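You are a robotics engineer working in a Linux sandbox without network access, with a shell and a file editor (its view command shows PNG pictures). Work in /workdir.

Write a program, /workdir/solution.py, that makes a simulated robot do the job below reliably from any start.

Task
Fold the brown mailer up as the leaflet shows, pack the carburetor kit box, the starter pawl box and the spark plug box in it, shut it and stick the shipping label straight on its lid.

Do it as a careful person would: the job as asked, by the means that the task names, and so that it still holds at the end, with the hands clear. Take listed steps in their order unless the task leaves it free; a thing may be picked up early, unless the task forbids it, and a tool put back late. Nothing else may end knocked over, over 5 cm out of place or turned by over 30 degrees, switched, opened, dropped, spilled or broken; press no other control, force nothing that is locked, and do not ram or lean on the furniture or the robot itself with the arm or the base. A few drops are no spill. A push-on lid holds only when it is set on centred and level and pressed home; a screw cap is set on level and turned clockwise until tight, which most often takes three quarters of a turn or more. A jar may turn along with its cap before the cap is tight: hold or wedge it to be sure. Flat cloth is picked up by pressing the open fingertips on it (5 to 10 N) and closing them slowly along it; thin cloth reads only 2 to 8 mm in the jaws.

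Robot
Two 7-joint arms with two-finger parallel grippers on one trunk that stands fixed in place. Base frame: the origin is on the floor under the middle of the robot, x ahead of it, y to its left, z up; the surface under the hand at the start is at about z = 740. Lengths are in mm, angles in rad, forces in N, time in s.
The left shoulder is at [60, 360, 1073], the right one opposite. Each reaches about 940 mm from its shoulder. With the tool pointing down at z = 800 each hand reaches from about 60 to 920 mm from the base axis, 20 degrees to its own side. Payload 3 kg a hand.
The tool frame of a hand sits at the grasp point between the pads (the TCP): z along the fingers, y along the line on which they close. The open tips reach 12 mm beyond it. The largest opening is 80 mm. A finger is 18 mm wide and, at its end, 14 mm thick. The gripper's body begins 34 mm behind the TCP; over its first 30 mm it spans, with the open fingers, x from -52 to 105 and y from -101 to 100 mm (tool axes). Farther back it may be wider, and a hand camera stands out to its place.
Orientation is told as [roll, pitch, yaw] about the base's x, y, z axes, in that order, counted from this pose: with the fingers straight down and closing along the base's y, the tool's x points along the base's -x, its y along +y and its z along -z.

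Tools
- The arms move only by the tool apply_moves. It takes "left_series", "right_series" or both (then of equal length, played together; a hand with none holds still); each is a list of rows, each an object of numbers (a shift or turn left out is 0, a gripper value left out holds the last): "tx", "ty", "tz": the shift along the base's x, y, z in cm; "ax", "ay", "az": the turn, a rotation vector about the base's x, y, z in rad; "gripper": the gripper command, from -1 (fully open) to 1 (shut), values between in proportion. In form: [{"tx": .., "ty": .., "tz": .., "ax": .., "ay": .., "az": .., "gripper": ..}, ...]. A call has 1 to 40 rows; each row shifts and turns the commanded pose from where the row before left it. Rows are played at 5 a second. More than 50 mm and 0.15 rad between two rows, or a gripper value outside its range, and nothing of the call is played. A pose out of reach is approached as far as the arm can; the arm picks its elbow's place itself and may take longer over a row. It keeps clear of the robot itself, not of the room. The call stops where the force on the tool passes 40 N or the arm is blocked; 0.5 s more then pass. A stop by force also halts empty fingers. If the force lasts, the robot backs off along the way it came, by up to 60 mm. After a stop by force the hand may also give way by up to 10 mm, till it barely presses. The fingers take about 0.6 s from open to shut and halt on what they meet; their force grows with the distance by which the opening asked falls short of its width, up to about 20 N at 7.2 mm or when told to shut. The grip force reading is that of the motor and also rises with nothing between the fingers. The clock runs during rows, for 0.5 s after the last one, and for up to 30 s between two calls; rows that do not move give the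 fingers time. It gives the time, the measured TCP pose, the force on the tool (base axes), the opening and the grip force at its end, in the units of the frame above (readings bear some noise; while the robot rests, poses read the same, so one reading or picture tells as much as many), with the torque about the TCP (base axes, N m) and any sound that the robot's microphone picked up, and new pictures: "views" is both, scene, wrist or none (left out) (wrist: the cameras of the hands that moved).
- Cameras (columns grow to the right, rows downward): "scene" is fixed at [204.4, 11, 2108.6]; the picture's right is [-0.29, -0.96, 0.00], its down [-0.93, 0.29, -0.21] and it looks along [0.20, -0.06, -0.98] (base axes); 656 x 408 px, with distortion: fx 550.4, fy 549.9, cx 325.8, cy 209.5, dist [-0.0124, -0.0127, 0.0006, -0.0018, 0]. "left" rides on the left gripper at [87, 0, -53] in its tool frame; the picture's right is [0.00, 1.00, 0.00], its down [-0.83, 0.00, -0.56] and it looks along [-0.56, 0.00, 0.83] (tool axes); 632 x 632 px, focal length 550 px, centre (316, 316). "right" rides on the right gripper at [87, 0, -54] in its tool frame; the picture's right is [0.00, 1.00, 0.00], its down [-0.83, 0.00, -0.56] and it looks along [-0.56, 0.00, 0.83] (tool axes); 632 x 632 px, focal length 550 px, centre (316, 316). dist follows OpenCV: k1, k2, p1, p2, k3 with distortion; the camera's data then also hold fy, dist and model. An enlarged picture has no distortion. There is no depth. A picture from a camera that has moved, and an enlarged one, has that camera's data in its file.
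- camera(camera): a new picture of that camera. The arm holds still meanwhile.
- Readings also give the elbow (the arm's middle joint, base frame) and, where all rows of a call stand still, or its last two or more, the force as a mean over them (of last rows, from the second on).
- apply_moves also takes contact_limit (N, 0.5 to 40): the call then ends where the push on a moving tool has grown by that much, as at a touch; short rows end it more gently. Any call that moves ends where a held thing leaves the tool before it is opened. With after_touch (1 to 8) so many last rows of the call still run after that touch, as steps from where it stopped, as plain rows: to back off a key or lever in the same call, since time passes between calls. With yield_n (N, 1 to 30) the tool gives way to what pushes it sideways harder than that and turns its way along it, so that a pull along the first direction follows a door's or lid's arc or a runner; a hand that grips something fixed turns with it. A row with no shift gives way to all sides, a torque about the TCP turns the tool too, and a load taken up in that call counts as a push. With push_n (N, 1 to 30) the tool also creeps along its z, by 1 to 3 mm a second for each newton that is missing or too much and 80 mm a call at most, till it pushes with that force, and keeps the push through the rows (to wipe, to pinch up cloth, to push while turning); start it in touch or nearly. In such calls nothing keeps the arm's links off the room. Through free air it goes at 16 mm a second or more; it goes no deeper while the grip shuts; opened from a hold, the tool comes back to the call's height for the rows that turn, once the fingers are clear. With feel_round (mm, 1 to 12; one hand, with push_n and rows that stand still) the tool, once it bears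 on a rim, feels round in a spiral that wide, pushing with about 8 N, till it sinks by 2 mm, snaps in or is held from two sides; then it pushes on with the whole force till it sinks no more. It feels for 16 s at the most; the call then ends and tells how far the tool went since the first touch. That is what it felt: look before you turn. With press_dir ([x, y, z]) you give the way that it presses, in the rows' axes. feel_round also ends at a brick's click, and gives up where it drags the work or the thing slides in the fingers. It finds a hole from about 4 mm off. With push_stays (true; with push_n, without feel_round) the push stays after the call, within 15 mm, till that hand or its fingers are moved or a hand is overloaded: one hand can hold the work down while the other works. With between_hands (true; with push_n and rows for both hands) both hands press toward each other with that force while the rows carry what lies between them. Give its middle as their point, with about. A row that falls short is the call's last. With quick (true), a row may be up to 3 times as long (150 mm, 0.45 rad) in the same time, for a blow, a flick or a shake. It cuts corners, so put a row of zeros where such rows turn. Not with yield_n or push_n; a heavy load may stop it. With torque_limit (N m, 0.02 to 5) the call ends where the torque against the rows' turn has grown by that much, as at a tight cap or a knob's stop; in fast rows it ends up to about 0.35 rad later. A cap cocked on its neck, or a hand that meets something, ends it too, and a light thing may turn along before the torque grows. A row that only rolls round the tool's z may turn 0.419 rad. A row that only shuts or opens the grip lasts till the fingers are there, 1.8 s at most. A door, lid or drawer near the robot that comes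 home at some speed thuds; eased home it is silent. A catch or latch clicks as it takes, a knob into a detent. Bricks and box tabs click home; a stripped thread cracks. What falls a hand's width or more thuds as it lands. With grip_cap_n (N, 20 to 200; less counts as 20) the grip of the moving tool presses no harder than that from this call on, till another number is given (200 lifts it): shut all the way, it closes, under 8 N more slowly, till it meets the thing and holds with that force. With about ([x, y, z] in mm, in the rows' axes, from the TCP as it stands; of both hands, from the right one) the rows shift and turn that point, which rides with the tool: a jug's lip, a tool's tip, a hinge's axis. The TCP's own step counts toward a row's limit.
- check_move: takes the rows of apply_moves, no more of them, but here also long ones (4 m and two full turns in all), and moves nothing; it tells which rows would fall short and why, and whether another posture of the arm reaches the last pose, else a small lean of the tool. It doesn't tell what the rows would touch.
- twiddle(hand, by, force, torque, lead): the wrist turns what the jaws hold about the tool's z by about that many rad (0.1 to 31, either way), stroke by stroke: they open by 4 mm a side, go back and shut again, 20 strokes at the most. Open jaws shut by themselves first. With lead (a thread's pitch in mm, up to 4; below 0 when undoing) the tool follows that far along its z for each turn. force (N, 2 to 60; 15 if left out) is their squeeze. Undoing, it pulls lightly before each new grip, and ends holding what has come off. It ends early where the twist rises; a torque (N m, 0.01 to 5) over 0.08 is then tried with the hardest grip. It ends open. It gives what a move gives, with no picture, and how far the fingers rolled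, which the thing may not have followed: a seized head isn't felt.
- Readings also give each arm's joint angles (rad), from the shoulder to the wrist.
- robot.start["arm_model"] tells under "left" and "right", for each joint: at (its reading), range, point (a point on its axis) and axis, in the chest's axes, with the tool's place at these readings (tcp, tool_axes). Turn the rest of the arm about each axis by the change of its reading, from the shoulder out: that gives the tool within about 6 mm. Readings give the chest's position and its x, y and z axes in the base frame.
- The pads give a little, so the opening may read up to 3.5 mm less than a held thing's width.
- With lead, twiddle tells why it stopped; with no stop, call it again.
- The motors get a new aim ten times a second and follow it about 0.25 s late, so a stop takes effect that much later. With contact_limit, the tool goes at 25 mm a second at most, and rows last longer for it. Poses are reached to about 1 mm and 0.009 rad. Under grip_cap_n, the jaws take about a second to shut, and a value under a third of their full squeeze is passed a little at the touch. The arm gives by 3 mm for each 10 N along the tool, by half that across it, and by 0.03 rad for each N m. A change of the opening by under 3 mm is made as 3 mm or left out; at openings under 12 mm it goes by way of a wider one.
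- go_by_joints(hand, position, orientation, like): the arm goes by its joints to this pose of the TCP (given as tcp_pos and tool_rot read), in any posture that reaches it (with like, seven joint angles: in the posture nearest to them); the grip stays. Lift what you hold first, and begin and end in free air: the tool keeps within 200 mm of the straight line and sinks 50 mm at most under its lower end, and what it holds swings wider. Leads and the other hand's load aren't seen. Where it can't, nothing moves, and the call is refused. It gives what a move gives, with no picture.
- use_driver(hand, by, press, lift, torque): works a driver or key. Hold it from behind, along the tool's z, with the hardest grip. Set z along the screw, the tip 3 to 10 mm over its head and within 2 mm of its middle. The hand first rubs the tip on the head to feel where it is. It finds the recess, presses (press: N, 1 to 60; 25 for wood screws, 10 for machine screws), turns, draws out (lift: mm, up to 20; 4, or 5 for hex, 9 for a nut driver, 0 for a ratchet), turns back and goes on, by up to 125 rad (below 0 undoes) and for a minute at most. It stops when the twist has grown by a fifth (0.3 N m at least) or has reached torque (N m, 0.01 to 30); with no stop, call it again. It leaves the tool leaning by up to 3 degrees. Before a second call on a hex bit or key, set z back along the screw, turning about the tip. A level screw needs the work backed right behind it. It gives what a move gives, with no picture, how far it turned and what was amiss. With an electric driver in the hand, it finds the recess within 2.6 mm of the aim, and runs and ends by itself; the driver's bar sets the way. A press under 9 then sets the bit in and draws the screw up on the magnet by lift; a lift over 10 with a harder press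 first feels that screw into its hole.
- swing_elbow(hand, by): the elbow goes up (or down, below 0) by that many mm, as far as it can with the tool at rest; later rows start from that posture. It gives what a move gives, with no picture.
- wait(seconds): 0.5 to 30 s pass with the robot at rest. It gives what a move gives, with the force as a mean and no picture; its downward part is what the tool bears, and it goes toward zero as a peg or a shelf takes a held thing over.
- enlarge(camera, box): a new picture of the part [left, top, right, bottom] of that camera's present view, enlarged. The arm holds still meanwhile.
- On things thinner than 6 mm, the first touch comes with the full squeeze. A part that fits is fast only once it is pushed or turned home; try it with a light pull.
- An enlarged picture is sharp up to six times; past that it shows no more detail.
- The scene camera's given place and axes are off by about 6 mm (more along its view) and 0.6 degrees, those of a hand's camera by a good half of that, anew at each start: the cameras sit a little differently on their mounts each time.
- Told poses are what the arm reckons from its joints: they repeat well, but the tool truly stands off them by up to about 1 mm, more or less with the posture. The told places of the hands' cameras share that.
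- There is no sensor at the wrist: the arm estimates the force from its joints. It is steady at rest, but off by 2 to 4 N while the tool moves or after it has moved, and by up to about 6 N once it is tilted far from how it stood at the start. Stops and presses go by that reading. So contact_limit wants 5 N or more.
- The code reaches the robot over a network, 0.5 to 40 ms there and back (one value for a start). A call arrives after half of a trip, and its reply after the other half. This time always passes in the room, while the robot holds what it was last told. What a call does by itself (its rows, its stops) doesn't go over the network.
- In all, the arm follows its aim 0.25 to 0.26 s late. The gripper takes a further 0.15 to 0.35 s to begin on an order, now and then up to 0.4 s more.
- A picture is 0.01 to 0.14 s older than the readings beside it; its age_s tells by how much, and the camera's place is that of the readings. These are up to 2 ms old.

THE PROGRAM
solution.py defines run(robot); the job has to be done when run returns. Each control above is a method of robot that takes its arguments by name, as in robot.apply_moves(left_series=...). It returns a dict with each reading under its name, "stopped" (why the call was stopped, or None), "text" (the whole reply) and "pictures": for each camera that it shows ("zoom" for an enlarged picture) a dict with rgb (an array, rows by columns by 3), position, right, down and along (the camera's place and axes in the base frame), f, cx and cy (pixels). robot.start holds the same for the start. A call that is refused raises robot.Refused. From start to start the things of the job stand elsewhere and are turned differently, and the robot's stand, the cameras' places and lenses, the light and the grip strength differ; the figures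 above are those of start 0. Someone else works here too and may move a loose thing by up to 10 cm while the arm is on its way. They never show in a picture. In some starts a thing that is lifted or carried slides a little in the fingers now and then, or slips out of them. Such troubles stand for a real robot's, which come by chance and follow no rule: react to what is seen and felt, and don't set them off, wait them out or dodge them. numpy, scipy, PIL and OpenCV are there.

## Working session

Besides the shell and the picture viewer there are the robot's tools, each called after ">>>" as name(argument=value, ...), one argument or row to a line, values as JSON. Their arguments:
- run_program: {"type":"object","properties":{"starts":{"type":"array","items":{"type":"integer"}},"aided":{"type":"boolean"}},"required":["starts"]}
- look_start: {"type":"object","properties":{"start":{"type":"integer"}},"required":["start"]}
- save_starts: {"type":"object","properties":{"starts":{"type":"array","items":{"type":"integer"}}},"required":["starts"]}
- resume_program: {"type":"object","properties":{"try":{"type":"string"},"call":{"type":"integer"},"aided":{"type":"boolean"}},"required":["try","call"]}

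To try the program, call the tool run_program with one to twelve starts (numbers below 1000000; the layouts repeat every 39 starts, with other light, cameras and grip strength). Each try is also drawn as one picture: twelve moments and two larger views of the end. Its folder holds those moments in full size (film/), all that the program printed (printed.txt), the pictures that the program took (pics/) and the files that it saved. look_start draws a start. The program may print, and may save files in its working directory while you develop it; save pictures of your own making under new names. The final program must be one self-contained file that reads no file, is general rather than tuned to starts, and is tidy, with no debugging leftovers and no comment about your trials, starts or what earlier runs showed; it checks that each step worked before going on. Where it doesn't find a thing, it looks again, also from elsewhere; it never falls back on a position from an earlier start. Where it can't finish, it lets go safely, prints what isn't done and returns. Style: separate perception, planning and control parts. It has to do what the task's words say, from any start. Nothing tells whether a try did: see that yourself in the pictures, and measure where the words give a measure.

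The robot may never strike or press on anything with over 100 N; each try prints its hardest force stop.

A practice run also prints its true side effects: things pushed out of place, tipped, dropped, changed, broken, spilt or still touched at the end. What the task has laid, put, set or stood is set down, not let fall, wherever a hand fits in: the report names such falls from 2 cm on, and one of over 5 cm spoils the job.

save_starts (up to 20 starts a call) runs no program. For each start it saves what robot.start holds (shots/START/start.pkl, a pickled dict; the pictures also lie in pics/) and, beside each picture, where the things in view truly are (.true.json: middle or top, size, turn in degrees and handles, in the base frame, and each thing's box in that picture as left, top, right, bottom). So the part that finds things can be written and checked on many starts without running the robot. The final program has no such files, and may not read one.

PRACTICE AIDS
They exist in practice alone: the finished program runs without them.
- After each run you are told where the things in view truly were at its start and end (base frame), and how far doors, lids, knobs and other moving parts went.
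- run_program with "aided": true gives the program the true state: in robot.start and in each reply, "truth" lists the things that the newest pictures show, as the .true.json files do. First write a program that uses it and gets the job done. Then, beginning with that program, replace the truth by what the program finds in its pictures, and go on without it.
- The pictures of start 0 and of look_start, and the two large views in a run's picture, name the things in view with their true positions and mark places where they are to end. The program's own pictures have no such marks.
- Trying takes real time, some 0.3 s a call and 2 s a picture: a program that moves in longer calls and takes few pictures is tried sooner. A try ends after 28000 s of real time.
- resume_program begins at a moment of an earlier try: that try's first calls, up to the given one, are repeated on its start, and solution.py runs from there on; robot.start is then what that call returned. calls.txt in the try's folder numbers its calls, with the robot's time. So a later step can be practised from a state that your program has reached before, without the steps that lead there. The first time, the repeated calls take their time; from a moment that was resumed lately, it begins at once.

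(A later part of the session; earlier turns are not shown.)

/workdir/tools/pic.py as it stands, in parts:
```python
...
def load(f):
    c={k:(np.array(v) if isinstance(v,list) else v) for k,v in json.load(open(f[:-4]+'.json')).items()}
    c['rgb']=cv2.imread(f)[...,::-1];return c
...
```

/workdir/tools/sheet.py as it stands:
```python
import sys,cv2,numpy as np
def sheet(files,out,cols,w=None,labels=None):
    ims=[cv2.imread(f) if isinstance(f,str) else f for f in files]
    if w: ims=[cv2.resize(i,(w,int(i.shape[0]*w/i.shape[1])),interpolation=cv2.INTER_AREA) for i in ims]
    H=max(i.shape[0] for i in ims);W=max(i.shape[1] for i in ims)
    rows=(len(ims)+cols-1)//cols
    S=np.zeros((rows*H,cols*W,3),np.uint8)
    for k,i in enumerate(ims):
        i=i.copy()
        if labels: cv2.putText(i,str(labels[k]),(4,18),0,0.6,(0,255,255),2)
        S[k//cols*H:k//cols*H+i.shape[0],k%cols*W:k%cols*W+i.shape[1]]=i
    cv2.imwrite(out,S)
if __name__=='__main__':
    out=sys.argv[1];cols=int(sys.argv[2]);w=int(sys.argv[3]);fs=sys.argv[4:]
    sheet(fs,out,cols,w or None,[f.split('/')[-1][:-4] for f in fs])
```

```bash
cd /workdir; cat dev/dry.py dev/geo.py; grep -n "MODEL" dev/lib.py | cut -c1-200; sed -n 1,200p dev/lib.py | cut -c1-260 | grep -v "^MODEL" | sed -n 1,140p; cat /tmp/t6.py; nproc; free -g
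```

```text
"""kinematic dry run of solution-style code: python3 dev/dry.py start [state.pkl]"""
import sys,pickle,json,copy
sys.path.insert(0,'/workdir/dev')
from geo import *
CH=A(0,0,1073)
class Arm:
    def __init__(s,m,q):
        s.at=np.array(m['at']);s.rg=np.array(m['range']);s.pt=np.array(m['point'])+CH;s.ax=np.array(m['axis']);s.ax/=np.linalg.norm(s.ax,axis=1)[:,None]
        s.tcp=np.array(m['tcp'])+CH;s.R=Rot.from_matrix(np.array(m['tool_axes']).T).as_matrix();s.q=np.array(q,float);s.home=s.q.copy()
    def fk(s,q):
        R=np.eye(3);t=np.zeros(3);P=[];Ax=[]
        for i in range(7):
            P.append(R@s.pt[i]+t);Ax.append(R@s.ax[i]);Q=Rot.from_rotvec(s.ax[i]*(q[i]-s.at[i])).as_matrix()
            t=t+R@(s.pt[i]-Q@s.pt[i]);R=R@Q
        return R@s.tcp+t,R@s.R,np.array(P),np.array(Ax)
    def ik(s,p,R):
        for it in range(30):
            c,C,P,Ax=s.fk(s.q);e=np.r_[(p-c)/300,Rot.from_matrix(R@C.T).as_rotvec()]
            if np.linalg.norm(e)<1e-3:break
            J=np.r_[np.cross(Ax,c-P).T/300,Ax.T];dq=J.T@np.linalg.solve(J@J.T+1e-4*np.eye(6),e)
            s.q=np.clip(s.q+dq/max(1,abs(dq).max()/.2),s.rg[:,0],s.rg[:,1])
        return np.linalg.norm(e)
    def links(s,side):
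        c,C,P,Ax=s.fk(s.q);a=Ax[5]*side
        return [(P[3],P[3]*.45+P[4]*.55,62),(P[3]*.45+P[4]*.55+a*45,P[4]+a*70,45),(P[4],P[4]+a*60,52),(P[4],c-C[:,2]*215,50),(c-C[:,2]*155,c-C[:,2]*245,48)]
def seg(a,b,c,d):
    t=np.linspace(0,1,12)[:,None];return np.linalg.norm((a+(b-a)*t)[:,None]-(c+(d-c)*t)[None],axis=2).min()
class Fake:
    class Refused(Exception):pass
    def __init__(s,n,state=None):
        st=pickle.load(open(f'/workdir/shots/{n}/start.pkl','rb'));s.model=st['arm_model']
        st['truth']=json.load(open(f'/workdir/shots/{n}/pics/000_scene.true.json'))
        if isinstance(st['truth'],dict):st['truth']=st['truth']['things']
        if state: st.update(state)
        st['text']='';st['stopped']=None
        s.start=st;s.s=dict(st);s.n=0
        s.arm={h:Arm(s.model[h],st[h+'_joint angles']) for h in SIDE}
        s.P={h:(np.array(st[h+'_tcp_pos']),Rot.from_euler('xyz',st[h+'_tool_rot']).as_matrix()@R0) for h in SIDE};s.obst={};s.log=[]
        for t in json.load(open(f'/workdir/shots/{n}/pics/000_scene.true.json'))['things']:
            R=rot(Z,t.get('yaw',0))
            if t['name']=='shipping label': s.obst['feeder']=box((-60,60),(-50,92),(-75,0))@R.T+t['centre']
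            elif t['name'].endswith(' box'): s.obst[t['name']]=box(*[(-a/2,a/2) for a in t['size']])@R.T+t['centre']
    def apply_moves(s,left_series=None,right_series=None,**kw):
        s.n+=1;S={h:r for h,r in(('left',left_series),('right',right_series)) if r};worst={}
        def note(k,v,i,lim):
            if v<lim and (k not in worst or v<worst[k][0]):worst[k]=(round(float(v),2),i)
        for i in range(len(next(iter(S.values())))):
            for h,rows in S.items():
                r=rows[i];d=A(*[r.get(k,0) for k in('tx','ty','tz')])*10;a=A(*[r.get(k,0) for k in('ax','ay','az')])
                assert np.linalg.norm(d)<=50 and np.linalg.norm(a)<=.15,(d,a)
                s.P[h]=(s.P[h][0]+d,Rot.from_rotvec(a).as_matrix()@s.P[h][1])
                if 'gripper' in r:s.s[h+'_grip_width']=round(40*(1-r['gripper']),1)
                note(h+' reach',-s.arm[h].ik(*s.P[h]),i,-.004)
                m=np.minimum(s.arm[h].q-s.arm[h].rg[:,0],s.arm[h].rg[:,1]-s.arm[h].q);note(f'{h} j{m.argmin()+1}',m.min(),i,.15)
            H={h:place(hand(s.s[h+'_grip_width']),*s.P[h]) for h in SIDE};K={h:s.arm[h].links(SIDE[h]) for h in SIDE}
            for d,a,b in near(H['left'],H['right'],28)[:1]:note('hands '+a+'/'+b,d,i,28)
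            d_,i_,j_=min((seg(a,b,c,d)-r-q,i_,j_) for i_,(a,b,r) in enumerate(K['left']) for j_,(c,d,q) in enumerate(K['right']));note(f'arms{i_}{j_}',d_,i,25)
            for h in SIDE:
                V=np.r_[H[h]['body'],H[h]['cam'],H[h]['blk']];note(h+' hand/arm',min(seg(a,b,v,v)-r for a,b,r in K[OTHER[h]] for v in V),i,45)
            for h in S:
                z,k=low({k:v for k,v in H[h].items() if k[0]!='f'});note(f'{h} {k} table',z-740,i,8)
                note(h+' arm table',min(min(a[2],b[2])-r for a,b,r in K[h])-740,i,25)
                for d,a,b in near({k:v for k,v in H[h].items() if k[0]!='f'},getattr(s,'card',{}),5)[:1]:note(f'{h} {a}/{b}',d,i,5)
                for d,a,b in near(H[h],s.obst,8)[:1]:note(f'{h} {a}/{b}',d,i,8)
        s.shown=getattr(s,'shown',0)+bool(worst)
        if worst and s.shown<=int(__import__("os").environ.get("NW",12)):print(f'   DRY call {s.n}:',worst,*([s.arm[h].q for h in SIDE] if '-q' in sys.argv else []))
        for h in SIDE:
            s.s[h+'_tcp_pos']=s.P[h][0].tolist();s.s[h+'_tool_rot']=Rot.from_matrix(s.P[h][1]@R0).as_euler('xyz').tolist();s.s[h+'_joint angles']=s.arm[h].q.tolist();s.s[h+'_elbow']=s.arm[h].fk(s.arm[h].q)[2][3].tolist()
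        return dict(s.s)
    def go_by_joints(s,hand,position,orientation,like):
        from scipy.optimize import least_squares
        a=s.arm[hand];p=np.array(position);R=Rot.from_euler('xyz',orientation).as_matrix()@R0
        def f(q):
            c,C,_,_=a.fk(q);return np.r_[(c-p)/100,Rot.from_matrix(R@C.T).as_rotvec(),(q-like)*.01]
        q0=a.q;a.q=least_squares(f,like).x;dv=[a.fk(q0+(a.q-q0)*t)[0]-(s.P[hand][0]*(1-t)+p*t) for t in np.linspace(0,1,9)];False and print(f'   jump {s.n+1} {hand} dq {abs(a.q-q0).max():.2f} off {np.abs(dv).max(0)} sink {np.min(dv,0)[2]:.0f}',a.q);a.home=a.q.copy();s.P[hand]=(p,R);return s.apply_moves(**{hand+'_series':[{}]})
    def set_blank(s,F,ang):
        s.card={k:v@rot(Z,F.yaw).T+F.o for k,v in blank(ang).items()}
        s.s['truth']=[t for t in s.s['truth'] if not t['name'].startswith('brown mailer')]+[dict(name='brown mailer',centre=F.o.tolist(),yaw=F.yaw)]
    def enlarge(s,camera,box): s.n+=1;return dict(s.s)
    def camera(s,camera): s.n+=1;return dict(s.s)
    def wait(s,seconds): s.n+=1;return dict(s.s)
if __name__=='__main__':
    import builtins,io
    g={'__name__':'sol'};exec(open('/workdir/solution.py').read(),g)
    quiet='-v' not in sys.argv
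    if quiet:g['print']=lambda *a,**k:None
    st=pickle.load(open(sys.argv[2],'rb')) if len(sys.argv)>2 and sys.argv[2][0]!='-' else None
    f=Fake(int(sys.argv[1]),st);g['run'](f);print('dry done',f.n,'calls',{h:f.arm[h].q.round(2).tolist() for h in SIDE})
"""offline geometry: hands, blank, clearance, drawing"""
import numpy as np,cv2,itertools
from scipy.spatial import ConvexHull
from lib import *
def box(x,y,z): return np.array(list(itertools.product(x,y,z)),float)
def cyl(r,z,c=(0,0)): a=np.linspace(0,2*np.pi,12,endpoint=False);return np.array([[c[0]+r*np.cos(t),c[1]+r*np.sin(t),q] for t in a for q in z])
def hand(w):
    H={}
    for s,n in((1,'f+'),(-1,'f-')):
        H[n]=box((-9,9),(s*w/2,s*(w/2+13.3)),(-5,12.2))
        H[n+'u']=np.r_[box((-9,9),(s*(w/2+2),s*(w/2+14)),(-5,)),box((-10.5,10.5),(s*(w/2+2),s*(w/2+26)),(-22,-34))]
    H['body']=box((-20,20),(-102,102),(-108,-34))
    H['cam']=box((72,108),(-20,20),(-83,-50))
    H['stalk']=np.r_[box((20,30),(-10,10),(-100,-84)),box((72,),(-10,10),(-83,-62))]
    H['blk']=box((-52,-20),(-17,17),(-84,-46))
    H['l7']=cyl(46,(-108,-260))
    return H
def place(H,p,R): return {k:v@R.T+p for k,v in H.items()}
T=1.4
def mirror(P,s): return [(s*u,v) for u,v in P]
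def panels():
    """name: (parent, hinge point (u,v), axis (u,v), outline)"""
    P={'base':(None,(0,0),(1,0),[(-98,-61.5),(98,-61.5),(98,61.5),(-98,61.5)]),
       'front':('base',(0,-61.7),(-1,0),[(-95.3,-126.3),(95.3,-126.3),(95.3,-62),(-95.3,-62)]),
       'back':('base',(0,61.7),(1,0),[(-95.3,62),(95.3,62),(95.3,126.5),(-95.3,126.5)]),
       'lid':('back',(0,126.5),(1,0),[(-87.5,126.5),(87.5,126.5),(87.5,245.5),(-87.5,245.5)]),
       'tuck':('lid',(0,245.5),(1,0),[(-82.3,245.5),(82.3,245.5),(82.3,284),(76.4,298),(62.3,304),(-62.3,304),(-76.4,298),(-82.3,284)])}
    for s,n in((1,'R'),(-1,'L')):
        ax=(0,-s)
        ear=[(95.3,64.5),(152,64.5),(152,108),(128,122),(95.3,124)]
        P['fear'+n]=('front',(s*95.3,0),ax,[(s*u,-v) for u,v in ear])
        P['bear'+n]=('back',(s*95.3,0),ax,mirror(ear,s))
        P['outer'+n]=('base',(s*99,0),ax,mirror([(99,-62.8),(164,-62.8),(164,62.8),(99,62.8)],s))
        P['top'+n]=('outer'+n,(s*164,0),ax,mirror([(164,-60),(170.5,-60),(170.5,60),(164,60)],s))
        P['inner'+n]=('top'+n,(s*170.5,0),ax,mirror([(170.5,-58.5),(232.3,-55.7),(235,-44),(235,44),(232.3,55.7),(170.5,58.5)],s))
        P['wing'+n]=('lid',(s*87.5,0),ax,mirror([(87.5,129.5),(101,133),(115,142),(127,155),(142.3,180),(142.3,219),(87.5,239)],s))
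    return P
PAN=panels()
def frames(ang):
    Fm={}
    for n,(par,h,ax,_) in PAN.items():
        if par is None: Fm[n]=(np.eye(3),np.zeros(3));continue
        a=ang.get(n,ang.get(n[:-1],0));Rp,tp=Fm[par];R=rot((*ax,0),a);h=A(*h,T)
        Fm[n]=(Rp@R,Rp@(h-R@h)+tp)
    return Fm
def blank(ang):
    Fm=frames(ang)
    return {n:np.array([(u,v,z) for u,v in PAN[n][3] for z in(0,2*T)])@Fm[n][0].T+Fm[n][1] for n in PAN}
_c={}
def edges(V):
    h=ConvexHull(V);E=set()
    for i,s in enumerate(h.simplices):
        for j,nb in enumerate(h.neighbors[i]):
            if abs(h.equations[i,:3]@h.equations[nb,:3])<.9999: E.add(tuple(sorted(np.delete(s,j))))
    return h.equations,list(E)
def dist(Va,Vb):
    """separating-axis lower bound of the distance (negative: depth)"""
    (qa,ea),(qb,eb)=edges(Va),edges(Vb)
    da=np.array([Va[i]-Va[j] for i,j in ea]);db=np.array([Vb[i]-Vb[j] for i,j in eb])
    C=np.cross(da[:,None],db[None]).reshape(-1,3);n=np.linalg.norm(C,axis=1);C=C[n>1e-6]/n[n>1e-6,None]
    N=np.r_[qa[:,:3],qb[:,:3],C];a=Va@N.T;b=Vb@N.T
    return np.maximum(a.min(0)-b.max(0),b.min(0)-a.max(0)).max()
def near(Sa,Sb,lim=10):
    out=[]
    for a,Va in Sa.items():
        for b,Vb in Sb.items():
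            if np.maximum(Va.min(0)-Vb.max(0),Vb.min(0)-Va.max(0)).max()>lim: continue
            d=dist(Va,Vb)
            if d<lim: out.append((round(float(d),1),a,b))
    return sorted(out)
def low(S): k=min(S,key=lambda k:S[k][:,2].min());return round(float(S[k][:,2].min()),1),k
def draw(sets,az=30,el=30,s=1.1,size=(520,440),c=(0,40,60)):
    """sets: [(dict of hulls, bgr)], view from azimuth az (0: from -v), elevation el"""
    e=A(np.sin(rad(az))*np.cos(rad(el)),-np.cos(rad(az))*np.cos(rad(el)),np.sin(rad(el)));r=A(np.cos(rad(az)),np.sin(rad(az)),0);u=np.cross(e,r)
    W,Hh=size;img=np.full((Hh,W,3),255,np.uint8);zb=np.full((Hh,W),-1e9);gx,gy=np.meshgrid(np.arange(W),np.arange(Hh))
    for S,col in sets:
        for V in S.values():
            h=ConvexHull(V);Q=np.c_[W/2+s*(V-c)@r,Hh/2-s*(V-c)@u,(V-c)@e]
            for t,q in zip(h.simplices,h.equations):
                if q[:3]@e<=1e-3: continue
                m=np.zeros((Hh,W),np.uint8);cv2.fillConvexPoly(m,np.round(Q[t,:2]*16).astype(np.int32),1,8,4)
                k=np.linalg.lstsq(np.c_[Q[t,:2],np.ones(3)],Q[t,2],rcond=None)[0];z=np.clip(k[0]*gx+k[1]*gy+k[2],Q[t,2].min(),Q[t,2].max());m=(m>0)&(z>zb)
                zb[m]=z[m];img[m]=np.array(col)*(.6+.4*q[:3]@unit(A(.3,-.5,.8)))
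    g=np.maximum(abs(cv2.Sobel(zb.clip(-500),-1,1,0)),abs(cv2.Sobel(zb.clip(-500),-1,0,1)));img[g>40]//=2
    return img
CARD=(110,170,220);LC=(240,180,160);RC=(170,240,170)
G=Fr((0,0),0,z0=0);GL=G.of('left')
def at(P): return place(hand(P.w or 0),P.p,P.R)
37:MODEL={"left": {"at": [0.03508, -0.38327, 0.07645, 2.70666, 0.04032, 0.81786, 0.08011], "range": [[-2.86234, 2.86234], [-1.72788, 1.72788], [-2.86234, 2.86234], [0.10472, 3.03687], [-2.86234, 2.862
89:        s.cmd={h:s.pose(h)._replace(w=None) for h in SIDE};s.arm={h:Kin(robot.start.get('arm_model',MODEL)[h],h) for h in SIDE}
import numpy as np, cv2
from collections import namedtuple
from scipy.spatial.transform import Rotation as Rot
np.set_printoptions(precision=1,suppress=True,linewidth=200)
R0=np.diag([-1.,1.,-1.])
Z=np.array([0,0,1.]);X=np.array([1.,0,0]);Y=np.array([0,1.,0])
rad=np.radians;deg=np.degrees
TIP=12.2
def A(*v): return np.array(v,float)
def sin(a): return np.sin(rad(a))
def cos(a): return np.cos(rad(a))
def unit(v): v=np.asarray(v,float); return v/np.linalg.norm(v)
def rot(axis,d): return Rot.from_rotvec(unit(axis)*rad(d)).as_matrix()
def down(yaw=0): return rot(Z,yaw)@R0
SIDE={'right':1,'left':-1};OTHER={'left':'right','right':'left'}
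class Pose(namedtuple('Pose','p yaw lean w')):
    @property
    def R(s): return Rot.from_rotvec(rad(A(-s.lean[1],s.lean[0],0))).as_matrix()@down(s.yaw)
    def __add__(s,d): return s._replace(p=s.p+d)
    def __sub__(s,d): return s._replace(p=s.p-d)
    def grip(s,w): return s._replace(w=w)
    def mix(s,o,f): return Pose(s.p+(o.p-s.p)*f,s.yaw+(o.yaw-s.yaw)*f,s.lean+(o.lean-s.lean)*f,o.w)
def to_pose(h,p,R,w):
    up=-R[:,2];n=np.hypot(*up[:2]);lean=up[:2]/max(n,1e-9)*deg(np.arctan2(n,up[2]))
    Q=Rot.from_rotvec(rad(A(-lean[1],lean[0],0))).as_matrix().T@R@R0;yaw=deg(np.arctan2(Q[1,0],Q[0,0]));c=70*SIDE[h]
    return Pose(np.array(p,float),(yaw-c+180)%360-180+c,lean,w)
class Fr:
    """mailer frame; side=-1 mirrors u"""
    def __init__(s,o,yaw,side=1,z0=740): s.o=A(o[0],o[1],z0);s.yaw=yaw;s.side=side;s.R=rot(Z,yaw)@np.diag([side,1.,1.])
    def of(s,h): return Fr(s.o,s.yaw,SIDE[h],s.o[2])
    def p(s,*v): return s.o+s.R@(A(*v) if len(v)==3 else np.asarray(v[0],float))
    def d(s,*v): return s.R@A(*v)
    def inv(s,p): return s.R.T@(p-s.o)
    def __call__(s,u,v,z,t=0,lean=(0,0),w=0,at=(0,0,TIP)):
        P=Pose(s.p(u,v,z),s.yaw+90+s.side*t,s.d(*lean,0)[:2],w)
        return P+(-P.R@(A(*at)*A(1,s.side,1)))
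def aim(F,pt,z,y,w,at):
    z=unit(F.d(*z));y=F.d(*y)*F.side;y=unit(y-z*(y@z));R=np.c_[np.cross(y,z),y,z]
    return to_pose('right' if F.side>0 else 'left',F.p(*pt)-R@(A(*at)*A(1,F.side,1)),R,w)
class Kin:
    def __init__(s,m,h):
        s.at=np.array(m['at']);s.rg=np.array(m['range']);s.pt=np.array(m['point']);s.ax=np.array([unit(a) for a in m['axis']]);s.tcp=np.array(m['tcp']);s.R=Rot.from_matrix(np.array(m['tool_axes']).T).as_matrix();s.side=SIDE[h];s.rg[1,0]=0
    def fk(s,q):
        R=np.eye(3);t=np.zeros(3);P=[];Ax=[]
        for pt,ax,a in zip(s.pt,s.ax,q-s.at):
            P.append(R@pt+t);Ax.append(R@ax);Q=rot(ax,deg(a));t=t+R@(pt-Q@pt);R=R@Q
        return R@s.tcp+t,R@s.R,np.array(P),np.array(Ax)
    def swivel(s,q):
        P=s.fk(q)[2];a=unit(P[4]-P[0]);e=P[3]-P[0];up=unit(Z-a*a[2]);return deg(np.arctan2(e@np.cross(a,up)*s.side,e@up))
    def solve(s,q,P,want):
        for i in range(6):
            p,R,C,Ax=s.fk(q);J=np.r_[np.cross(Ax,p-C).T/300,Ax.T];n=np.linalg.svd(J)[2][-1];w=s.swivel(q)
            k=np.clip((want-w)/((s.swivel(q+n*.01)-w)/.01),-.06,.06)*(i<4)
            room=lambda q:np.delete(np.minimum(q-s.rg[:,0],s.rg[:,1]-q),3).min()
            if room(q+k*n)<.25: k=.03*np.sign(room(q+n*.01)-room(q))*(room(q)<.25 and i<4)
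            q=q+k*n+J.T@np.linalg.solve(J@J.T+1e-4*np.eye(6),np.r_[(P.p-CHEST-p)/300,Rot.from_matrix(P.R@R.T).as_rotvec()])
        return q
    def ease(s,q,P,n=50,gain=.5):
        for it in range(n):
            p,R,C,Ax=s.fk(q);J=np.r_[np.cross(Ax,p-C).T/300,Ax.T];e=np.r_[(P.p-CHEST-p)/300,Rot.from_matrix(P.R@R.T).as_rotvec()]
            g=np.exp(-4*(q-s.rg[:,0]))-np.exp(-4*(s.rg[:,1]-q));nv=np.linalg.svd(J)[2][-1]
            d=J.T@np.linalg.solve(J@J.T+1e-3*np.eye(6),e)+nv*np.clip(nv@g*gain,-.08,.08)*(it<n-6);q=q+d/max(1,abs(d).max()/.4)
        ok=np.linalg.norm(e)<.003 and C[4,2]+CHEST[2]>815 and -15<s.swivel(q)<80 and q[1]>0
        return (np.minimum(q-s.rg[:,0],s.rg[:,1]-q).min() if ok else -9),q
    def best(s,P):
        return max((s.ease(A(-.3-o,.5+.5*o,.2+o,2.3,q5,.5,q7),P) for o in(0,1) for q5,q7 in((-.5,-2.8),(-2,0),(-2,1.3),(2,1.5))),key=lambda r:r[0])
    def reach(s,q,P,n=4):
        for i in range(n):
            p,R,C,Ax=s.fk(q);J=np.r_[np.cross(Ax,p-C).T/300,Ax.T]
            d=J.T@np.linalg.solve(J@J.T+1e-3*np.eye(6),np.r_[(P.p-CHEST-p)/300,Rot.from_matrix(P.R@R.T).as_rotvec()]);q=q+d/max(1,abs(d).max()/.4)
        return q
    def posture(s,P,want):
        az=np.arctan2(360+P.p[1]*s.side,P.p[0]-60);q=s.reach(A(az-1,.75,.9,2.4,-1.2,.65,az+.8-rad(P.yaw*s.side)),P,14)
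        for i in range(6):q=s.solve(q,P,want)
        return q
    def route(s,q,poses,goal):
        qs=[q]
        for i,P in enumerate(poses[1:]): qs.append(s.reach(qs[-1]+(goal-qs[-1])/(len(poses)-1-i),P))
        keep=[0]
        for j in range(2,len(qs)):
            i=keep[-1];line=np.array([P.p for P in poses[i:j+1]])-CHEST
            if max(np.linalg.norm(line-s.fk(qs[i]+(qs[j]-qs[i])*f)[0],axis=1).min() for f in(.25,.5,.75))>14: keep.append(j-1)
        return [(poses[k],qs[k]) for k in keep[1:]+[len(qs)-1]]
CHEST=A(0,0,1073)
class Bot:
    def __init__(s,robot):
        s.r=robot;s.last=robot.start;s.n=0;s.T={};s.dry=type(robot).__name__=='Fake';s.note(robot.start)
        s.cmd={h:s.pose(h)._replace(w=None) for h in SIDE};s.arm={h:Kin(robot.start.get('arm_model',MODEL)[h],h) for h in SIDE}
    def note(s,r):
        s.last={**s.last,**r}
        for t in r.get('truth') or []: s.T[t['name'].replace('brown mailer ','')]=t
        return r
    def pose(s,h):
        return to_pose(h,s.last[h+'_tcp_pos'],Rot.from_euler('xyz',s.last[h+'_tool_rot']).as_matrix()@R0,s.last[h+'_grip_width'])
    def force(s,h): return np.array(s.last[h+'_wrist_force'])
    def move(s,left=None,right=None,step=40,turn=8,v=0,carry=False,**kw):
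        W={h:([w] if isinstance(w,Pose) else w) for h,w in(('left',left),('right',right)) if w is not None}
        n=max(len(w) for w in W.values());tr={h:[s.cmd[h]] for h in W}
        for i in range(n):
            seg={h:(tr[h][-1],w[min(i,len(w)-1)]) for h,w in W.items()}
            k=max(max(1,np.ceil(np.linalg.norm(b.p-a.p)/step-1e-6),np.ceil((abs(b.yaw-a.yaw)**2+np.sum((b.lean-a.lean)**2))**.5/turn-1e-6)) for a,b in seg.values())
            for h,(a,b) in seg.items(): tr[h]+=[a.mix(b,(j+1)/k) for j in range(int(k))]
        def row(a,b):
            r=dict(zip(('tx','ty','tz','ax','ay','az'),map(float,np.r_[(b.p-a.p)/10,Rot.from_matrix(b.R@a.R.T).as_rotvec()])))
            if b.w is not None: r['gripper']=float(np.clip(1-b.w/40,-1,1))
            return r
        rows={h:[row(a,b) for a,b in zip(t,t[1:])] for h,t in tr.items()}
        N=len(next(iter(rows.values())));views=kw.pop('views',None)
        for a in range(0,N,40):
            k2=dict(kw)
            if views and a+40>=N:k2['views']=views
            r=s.note(s.r.apply_moves(**{h+'_series':rows[h][a:a+40] for h in rows},**k2));s.n+=1
            for h in rows: s.cmd[h]=tr[h][min(a+40,N)]
            if 'left the tool' in str(r['stopped']) and not carry:
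                print('   (left the tool)',r['stopped'][:30]);k=a+int(r['stopped'].split('row ')[1].split()[0])-1
                for h in rows:s.cmd[h]=s.pose(h)._replace(w=s.cmd[h].w)
                return s.move(**{h:tr[h][k+1:] for h in rows},step=49,turn=8.4,views=views,**kw)
            bad=r['stopped'] or 'out of reach' in r['text']
            if v or (bad and 'contact_limit' not in kw):s.show(W)
            if bad or any(k in kw for k in('push_n','yield_n')):
                for h in rows:s.cmd[h]=s.pose(h)._replace(w=s.cmd[h].w)
            if bad:
                if 'contact_limit' not in kw: raise Stop(str(r['stopped']))
                break
        return r
    def go(s,h,path,**kw): return s.move(**{h:path},**kw)
    def stay(s,h,n,**kw): return s.go(h,[s.cmd[h]]*n,**kw)
    def jump(s,h,P,out=.9):
        az=float(np.arctan2(360+P.p[1]*SIDE[h],P.p[0]-60))
        like=A(az-1.2*out,.4+.4*out,out,2.4,-1.4*out,.2+.5*out,az+.9*out-rad(P.yaw*SIDE[h]))
        s.joints(h,P,like)
    def joints(s,h,P,like):
        s.note(s.r.go_by_joints(hand=h,position=P.p.tolist(),orientation=Rot.from_matrix(P.R@R0).as_euler('xyz').tolist(),like=like.tolist()));s.n+=1
        s.cmd[h]=P._replace(w=s.cmd[h].w)
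    def q(s,h): return np.array(s.last[h+'_joint angles'])
    def travel(s,h,path,want=35,goal=None):
        path=[path] if isinstance(path,Pose) else path;poses=[s.cmd[h]]
        for b in path:
            a=poses[-1];k=int(max(8,np.linalg.norm(b.p-a.p)/12,abs(b.yaw-a.yaw)/5));poses+=[a.mix(b,(j+1)/k) for j in range(k)]
        w=path[-1].w
import sys,pickle,json,time;sys.path.insert(0,'/workdir');sys.path.insert(0,'/workdir/tools')
from solution import *
from sheet import sheet
E=json.load(open('tools/edges.json'));E.update({'4':401,'7':403,'15':403,'22':352,'33':305,'35':450,'28':249});json.dump(E,open('tools/edges.json','w'))
ims=[]
for n in range(39):
    T={}
    for c in('scene','left','right'):T.update({t['name']:t for t in json.load(open(f'shots/{n}/pics/000_{c}.true.json'))['things']})
    e=E[str(n)];t=T['brown mailer'];m=Mailer.flat(*t['centre'][:2],t['yaw']);t=T['shipping label'];fd=Frame(t['centre'],t['yaw']).outline(FEEDER)
    B=[Box(*T[k]['centre'][:2],T[k]['yaw'],BOX_SIZES[k]) for k in BOX_SIZES if k in T]
    t0=time.time();W=plan_work_places(e,fd,m.y);p=plan_slide(place_of(m),W,e,fd,B);dt=time.time()-t0
    hit=boxes_in_the_way(p,W,B);N=list(B);gap=min(polygon_distance(*a.outline.T,b.outline).min() for a in B for b in B if a!=b)
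    for i in np.flatnonzero(hit):N[i]=plan_parking(B[i],[b for j,b in enumerate(N) if j!=i and b],np.r_[p,W.swept],e)
    i=0;st=[];G=[]
    while i<len(p)-1:
        k,g=plan_stroke(p[i:],e,fd);st.append(k)
        if k<2:break
        G.append(carried(p[i:i+k],g[0]));i+=k-1
    print(f'{n}:y{W.y:.0f} b{hit.sum()}{"!" if None in N else ""} s{st} c{clearance(p,fd).min():.0f} g{gap:.0f} x{max(b.x for b in B)-e:.0f}',end=' | ')
    im=np.full((190,236,3),255,np.uint8);f=lambda P:np.round(np.c_[(590-P[:,1])/5,(1050-P[:,0])/5]).astype(np.int32)
    cv2.line(im,(0,int((1050-e)/5)),(240,int((1050-e)/5)),(0,0,0))
    for q,col in[(q,(220,220,220)) for q in p]+[(p[0],(100,170,220)),(p[-1],(120,200,120))]:
        for pan in PANELS.values():(cv2.fillPoly(im,[f(np.array(carried(q,pan.outline-MIDDLE)).T)],col) if col[0]>200 else cv2.polylines(im,[f(np.array(carried(q,pan.outline-MIDDLE)).T)],True,col))
    cv2.fillPoly(im,[f(fd)],(0,0,0))
    for a,b in zip(B,N):
        cv2.fillPoly(im,[f(a.outline)],(0,0,255) if a!=b else(255,0,0))
        if b and a!=b:cv2.polylines(im,[f(b.outline)],True,(0,0,255))
    for x,y in G:
        for j in(0,1):cv2.polylines(im,[f(np.c_[x[:,j],y[:,j]])],False,(200,0,200))
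    cv2.putText(im,str(n),(2,14),0,.5,(0,0,0));ims.append(im)
print(dt);sheet(ims,'v/a.png',8)
2
               total        used        free      shared  buff/cache   available
Mem:               3           0           3           0           0           3
Swap:              0           0           0
```

```bash
cd /workdir; ls v | head -50; ls runs | tail -12; ls runs/064_start4 runs/064_start4/film | head -40; cat runs/064_start4/calls.txt | cut -c1-200 | head -30; python3 - <<E
import json
T=json.load(open('shots/0/pics/000_scene.true.json'))
for t in T['things']:
    s=json.dumps(t)
    if 'brown mailer ' not in t['name'] or 'back wall' in t['name']: print(s[:520])
E
```

```text
a.png
b.png
leaf.png
s13.png
s14.png
s27.png
s4.png
t13.png
t14.png
t27.png
t4.png
060_start24
061_start24
062_start24
063_start24
064_start10
064_start15
064_start22
064_start28
064_start33
064_start35
064_start4
064_start7
runs/064_start4:
calls.txt
film
film.png
pics
printed.txt
solution.py
survey.pkl

runs/064_start4/film:
00_0s.png
01_8s.png
02_8s.png
03_8s.png
04_13s.png
05_18s.png
06_24s.png
07_29s.png
08_34s.png
09_34s.png
10_40s.png
11_40s.png
1 3.9 s go_by_joints
2 8.1 s go_by_joints
3 8.1 s camera
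4 8.1 s camera
5 8.2 s camera
6 8.5 s enlarge
7 11.2 s go_by_joints
8 13.0 s go_by_joints
9 13.1 s camera
10 13.1 s camera
11 18.4 s go_by_joints
12 19.3 s go_by_joints
13 19.3 s camera
14 21.2 s go_by_joints
15 23.1 s go_by_joints
16 24.2 s go_by_joints
17 26.9 s go_by_joints
18 28.8 s go_by_joints
19 28.8 s camera
20 28.8 s camera
21 34.1 s go_by_joints
22 35.0 s go_by_joints
23 35.0 s camera
24 36.9 s go_by_joints
25 38.8 s go_by_joints
26 39.9 s go_by_joints
{"name": "brown mailer", "centre": [442.0, -40.0, 741.0], "size": [196.0, 123.0, 3.0], "yaw": -110.0, "tilt": 0, "foot_top_z": [740.0, 743.0], "box": [277, 207, 358, 261]}
{"name": "carburetor kit box", "centre": [463.0, 248.0, 748.0], "size": [75.0, 50.0, 17.0], "yaw": 18.0, "tilt": 0, "foot_top_z": [740.0, 757.0]}
{"name": "starter pawl box", "centre": [557.0, 313.0, 748.0], "size": [60.0, 42.0, 17.0], "yaw": 124.0, "tilt": 0, "foot_top_z": [740.0, 757.0]}
{"name": "spark plug box", "centre": [712.0, 132.0, 751.0], "size": [88.0, 24.0, 22.0], "yaw": -163.0, "tilt": 0, "foot_top_z": [740.0, 762.0], "box": [211, 136, 238, 170]}
{"name": "shipping label", "centre": [479.0, -344.0, 815.0], "size": [76.0, 100.0, 0.0], "yaw": -121.0, "tilt": 0, "foot_top_z": [814.0, 816.0], "box": [414, 160, 453, 203]}
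{"name": "brown mailer back wall", "centre": [531.0, -72.0, 741.0], "moves": "turns", "axis": [-0.35, -0.94, 0.0], "pivot": [500.0, -61.0, 741.0], "now": -0.0, "shut_open": [90.0, 0.0], "box": [282, 182, 338, 211]}
```

View /workdir/start0/pics/000_scene.png

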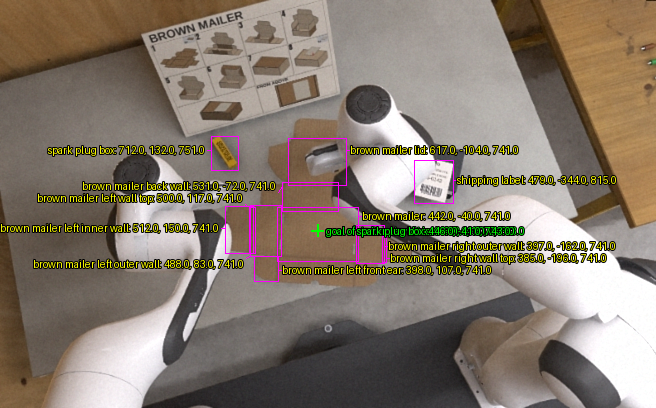

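View /workdir/v/leaf.png

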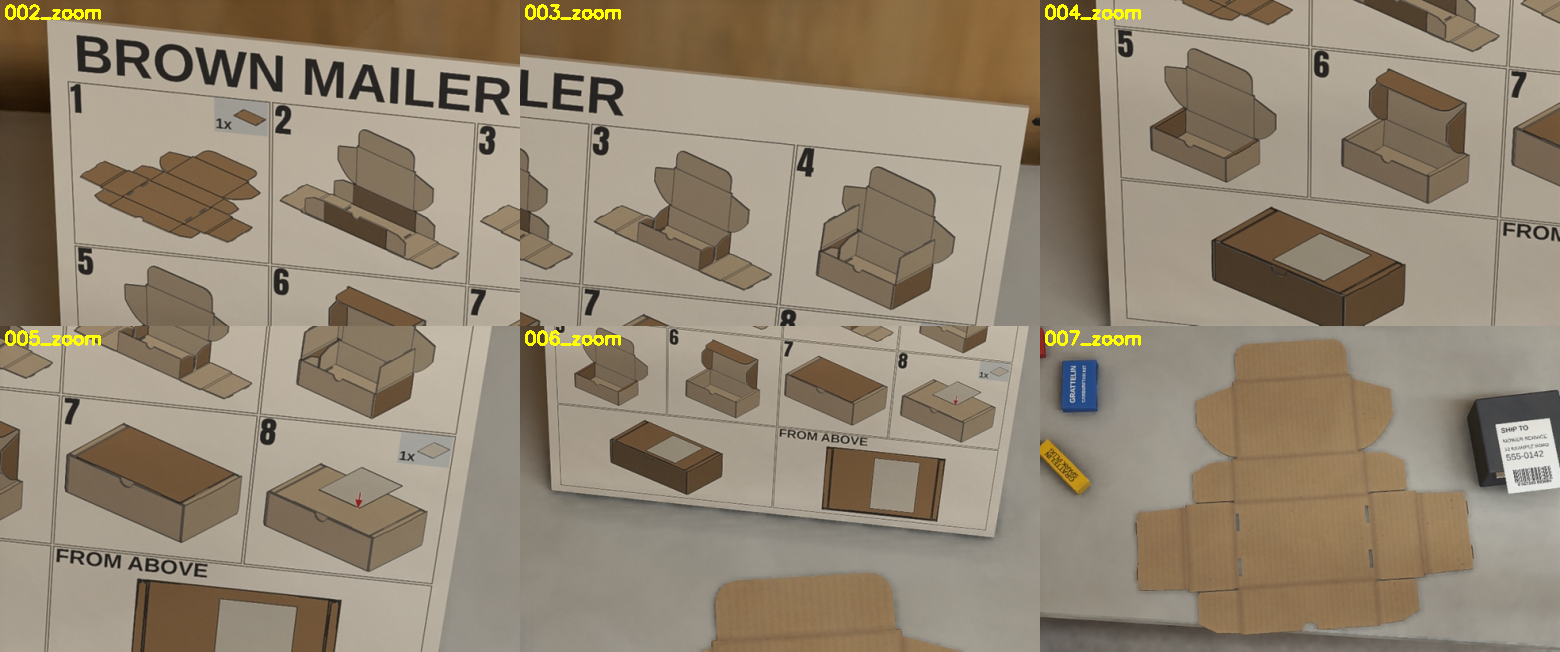

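```bash
cd /workdir; sed -n 140,185p dev/lib.py | cut -c1-260; cat tools/sheet.py; ls runs | wc -l; for r in 060 061 062 063; do echo == $r; tail -n 25 runs/${r}_start24/printed.txt | cut -c1-220; done | tail -n 60
```

```text
            a=poses[-1];k=int(max(8,np.linalg.norm(b.p-a.p)/12,abs(b.yaw-a.yaw)/5));poses+=[a.mix(b,(j+1)/k) for j in range(k)]
        w=path[-1].w
        if abs(w-s.last[h+'_grip_width'])>3.5 or s.cmd[h].w is None: s.go(h,s.cmd[h].grip(w))
        for P,q in s.arm[h].route(s.q(h),poses,s.arm[h].posture(path[-1],want) if goal is None else goal):
            if np.minimum(q-s.arm[h].rg[:,0]+[0,1.7,0,0,0,0,0],s.arm[h].rg[:,1]-q).min()<.08:print('   LIMIT',h,P.p,q)
            try: s.joints(h,P,q)
            except s.r.Refused: print('   refused',h,P.p,q,s.cmd[OTHER[h]].p);s.go(h,P)
        s.cmd[h]=path[-1]
        if s.q(h)[1]<.15 or abs(s.arm[h].swivel(s.q(h))-want)>10: print('   POSTURE',h,round(s.arm[h].swivel(s.q(h))),s.q(h))
    def card(s,F,**ang):
        if s.dry:s.r.set_blank(F,ang)
    def wait(s,t): s.n+=1;return s.note(s.r.wait(seconds=t))
    def show(s,hs=('left','right')):
        r=s.last
        ex=[l for l in r['text'].split('\n') if not l.startswith(('clock','left_','right_','chest','left joints','right joints','stopped','stops so far','hardest'))]
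        print(f"#{s.n} t={r['clock']}",*[f"{h[0].upper()} p={s.pose(h).p} e={s.pose(h).p-s.cmd[h].p} F={s.force(h)} w={r[h+'_grip_width']} q={np.array(r[h+'_joint angles'])}" for h in hs],('STOP '+str(r['stopped'])[:140]) if r['stopped'] else '',*[e[:200] for 
    def cam(s,c):
        s.n+=1;return s.note(s.r.camera(camera=c))['pictures'][c]
    def zoom(s,c,box):
        s.n+=1;return s.note(s.r.enlarge(camera=c,box=[int(b) for b in box]))['pictures']['zoom']
    def ang(s,*names):
        T={t['name'].replace('brown mailer ',''):t for t in s.last.get('truth') or []}
        return [T.get(n,{}).get('now') for n in names]
    def angles(s):
        T={t['name'].replace('brown mailer ',''):t for t in s.last.get('truth') or []}
        sh=lambda n:n.replace('left ','L').replace('right ','R').replace(' wall','').replace('wall ','').replace('front ear','fe').replace('back ear','be').replace('lid wing','wg').replace(' flap','')
        m=T.get('brown mailer',{})
        return ' '.join(f"{sh(n)}={T[n]['now']:.0f}" for n in sorted(T,key=sh) if abs(T[n].get('now',0))>=.5)+f" | {m.get('centre')} {m.get('yaw')} t{m.get('tilt')}"
class Stop(Exception): pass
def project(c,P):
    P=np.asarray(P,float)-c['position'];z=P@np.array(c['along']);x=P@np.array(c['right'])/z;y=P@np.array(c['down'])/z
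    if 'dist' in c:
        k1,k2,p1,p2,k3=c['dist'];r2=x*x+y*y;q=1+r2*(k1+r2*(k2+r2*k3))
        x,y=x*q+2*p1*x*y+p2*(r2+2*x*x),y*q+p1*(r2+2*y*y)+2*p2*x*y
    return np.stack([c['cx']+c['f']*x,c['cy']+c.get('fy',c['f'])*y],-1)
def run(robot):
    b=Bot(robot)
    def dump(n):
        if b.dry:return
        import pickle;d={k:v for k,v in b.last.items() if k not in('pictures','arm_model')};d['truth']=[{**t} for t in b.T.values()];pickle.dump(d,open(n,'wb'))
    dump('first.pkl')
    try: job(b)
    except Stop as e: print('ENDED',e)
    except Exception as e:
        import traceback;print(traceback.format_exc()[-700:],'Error')
    dump('last.pkl')
import sys,cv2,numpy as np
def sheet(files,out,cols,w=None,labels=None):
    ims=[cv2.imread(f) if isinstance(f,str) else f for f in files]
    if w: ims=[cv2.resize(i,(w,int(i.shape[0]*w/i.shape[1])),interpolation=cv2.INTER_AREA) for i in ims]
    H=max(i.shape[0] for i in ims);W=max(i.shape[1] for i in ims)
    rows=(len(ims)+cols-1)//cols
    S=np.zeros((rows*H,cols*W,3),np.uint8)
    for k,i in enumerate(ims):
        i=i.copy()
        if labels: cv2.putText(i,str(labels[k]),(4,18),0,0.6,(0,255,255),2)
        S[k//cols*H:k//cols*H+i.shape[0],k%cols*W:k%cols*W+i.shape[1]]=i
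    cv2.imwrite(out,S)
if __name__=='__main__':
    out=sys.argv[1];cols=int(sys.argv[2]);w=int(sys.argv[3]);fs=sys.argv[4:]
    sheet(fs,out,cols,w or None,[f.split('/')[-1][:-4] for f in fs])
77
== 060
2 [83.7 -0.2 68.6] 53.5 [91.4, 78.9, 10.7] [ 2.7 -0.9  3.2] 53.3 0.1 [-10.    1.8] []
3 [98.8 -0.8 76.4] 19.9 [78.5, 87.3, 6.7] [ 0.3 -0.8  0.7] 20.4 1.8 [-9.   1.8] []
4 [96.6 -0.7 75.2] 18.2 [79.2, 93.4, 8.3] [ 0.7 -4.1 21.6] 19.7 8.0 [-9.   1.8] []
#5 t=380.6 R p=[429.5 -14.4 816.1] e=[ 0.1  0.  35.5] F=[1.3 0.2 3.9] w=22.8 q=[-0.2  0.5  0.8  2.4 -0.7  0.3  1.2] STOP stopped in row 4 (right hand): the force on the tool passed its limit at 48 N (the readings are fro
ENDED stopped in row 4 (right hand): the force on the tool passed its limit at 48 N (the readings are from after the stop); the commanded pose is now the measured one
== 061
#1 start: Lbe=1 Lfe=90 Rfe=89 Rinner=1 Router=39 Rtop=1 | [430.0, 75.0, 742.0] -90.0 t0
   LIMIT left [356.4 189.6 876.6] [ 1.3 -0.3 -0.9  3.   0.1  0.1 -1.3]
   LIMIT left [356.8 174.6 871.6] [ 1.2 -0.2 -0.6  3.   0.7  0.1 -1.7]
   LIMIT left [357.4 152.1 864.1] [-1.5  0.2  1.9  3.   0.1  0.  -1.2]
   refused left [357.7 144.6 861.6] [-1.3  0.7  1.4  2.8 -1.4  0.4 -0.1] [ 423.8 -158.   808.9]
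   POSTURE left 13 [-1.3  0.2  1.8  3.   0.   0.  -1.1]
#12 pinched 2.9: Lfe=90 Rfe=89 Rinner=1 Router=39 Rtop=1 front=85 | [431.0, 76.0, 742.0] -89.0 t0 lF=[-0.1  0.1  1.1]
14 [83.1  0.3 68.7] 53.5 [91.3, 78.7, 11.0] [ 2.8 -1.7  3. ] 53.5 0.1 [-1.  1.] []
15 [98.4 -0.  77.5] 19.9 [87.0, 80.3, 5.8] [ 1.3 -1.7  3.2] 19.7 0.8 [-1.  0.] []
   (left the tool) stopped in row 10 (right hand)
17 [96.8 -0.1 68. ] 18.2 [88.4, 96.2, 39.0] [-1.9 -0.4  4.9] 18.5 2.5 [-1.  0.] []
18 [89.8  0.1 40. ] 25.4 [89.1, 97.5, 62.4] [-1.6  0.4  2.6] 26.2 0.9 [-0. -1.] []
19 [93.6 -0.1 40.5] 12 [89.0, 82.1, 85.7] [-4.9 -1.6  2.8] 17.5 24.4 [ 1. -1.] []
20 [95.6  0.3 41.6] 8 [89.8, 69.5, 108.8] [-2.7 -1.6  6.1] 10.1 11.0 [0. 0.] []
#21 t=406.8 R p=[434.1 -19.5 776. ] e=[1.4 0.7 9.8] F=[-0.3  0.   1. ] w=10.1 q=[ 0.   0.6  0.6  2.3 -0.8  0.5  1.3] STOP stopped in row 3 (right hand): the force on the tool passed its limit at 40 N (the readings are fr
ENDED stopped in row 3 (right hand): the force on the tool passed its limit at 40 N (the readings are from after the stop); the commanded pose is now the measured one
== 062
1 [95.8  0.7 40.3] 0 [90.0, 67.6, 112.4] [-1.1 -0.2  2.1] 9.1 35.3 [-0. -1.] []
2 [95.6  0.8 40.1] 0 [90.3, 69.0, 111.0] [ 4.7 -7.3 34.4] 9.1 35.4 [-0. -1.] []
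3 [95.4  1.3 34.8] 7 [89.7, 81.7, 98.6] [ 0.2 -2.5 15.8] 9.6 11.7 [-0. -1.] ['heard: click, click']
4 [95.4  1.4 34.6] 7 [89.8, 82.4, 98.0] [ 1.9 -3.5 25.2] 9.6 11.7 [-0. -1.] []
5 [94.1  1.3 33.6] 12 [90.4, 89.6, 89.8] [ 1.7 -2.  16. ] 12.5 0.1 [-0. -1.] []
6 [94.4  1.2 33.8] 30 [89.5, 89.5, 89.9] [-0.2 -0.5  0.2] 30.5 0.1 [-0. -1.] []
7 [ 96.2   0.3 140.3] 30 [89.5, 89.5, 89.9] [-1.2 -0.6 -0.8] 30.5 0.0 [-0. -1.] []
== 063
[500.8  -9.2 755. ] [-1.1 -1.7  5. ]
#5 twist 30, 6 N:  | [499.0, -11.0, 741.0] -86.0 t0 rF=[ 1.  -1.   6.8]
[0.09, 0.15, -0.46]
#7 twist -30, 15 N:  | [496.0, -10.0, 741.0] -90.0 t0 rF=[ 1.6  1.9 16.6]
[-0.05, 0.26, 0.64]
#8 drag -30:  | [470.0, -10.0, 741.0] -91.0 t0 rF=[ 0.1  5.5 11.6]
#12 inner wall twist -20, 10 N:  | [487.0, -13.0, 742.0] -96.0 t0 rF=[-0.9  0.7 11.1]
[-0.23, 0.3, 0.06]
```

```bash
cd /workdir; df -h . | tail -1; du -sh runs; for r in runs/0[3-6]*; do echo -n "$(basename $r):$(ls $r/pics 2>/dev/null | grep -c png)/$(ls $r/pics 2>/dev/null| grep -c true) "; done; echo; ls runs/062_start24 runs/062_start24/pics | head -30; cat runs/062_start24/pics/001_right.json
```

```text
/dev/vda        252G  1.9G   80G   3% /
278M	runs
030_start24:0/0 031_start24:0/0 032_start24:0/0 033_start24:0/0 034_start24:0/0 035_start24:0/0 036_start24:0/0 037_start24:0/0 038_start24:0/0 039_start24:0/0 040_start24:0/0 041_start24:0/0 042_start24:0/0 043_start24:0/0 044_start24:0/0 045_start24:0/0 046_start24:0/0 047_start24:0/0 048_start24:0/0 049_start24:0/0 050_start24:0/0 051_start24:0/0 052_start13:0/0 052_start2:0/0 052_start20:0/0 053_start13:0/0 053_start14:0/0 053_start17:0/0 053_start27:0/0 053_start32:0/0 053_start33:0/0 053_start4:0/0 054_start24:0/0 055_start24:0/0 056_start24:0/0 057_start24:0/0 058_start24:0/0 059_start24:0/0 060_start24:6/0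 061_start24:14/0 062_start24:8/0 063_start24:7/0 064_start10:6/0 064_start15:13/0 064_start22:13/0 064_start28:13/0 064_start33:13/0 064_start35:13/0 064_start4:13/0 064_start7:13/0 
runs/062_start24:
calls.txt
film
film.png
first.pkl
last.pkl
pics
printed.txt
solution.py

runs/062_start24/pics:
208_right.json
208_right.png
209_right.json
209_right.png
210_right.json
210_right.png
211_right.json
211_right.png
212_right.json
212_right.png
213_right.json
213_right.png
214_right.json
214_right.png
215_right.json
215_right.pngcat: runs/062_start24/pics/001_right.json: No such file or directory
```

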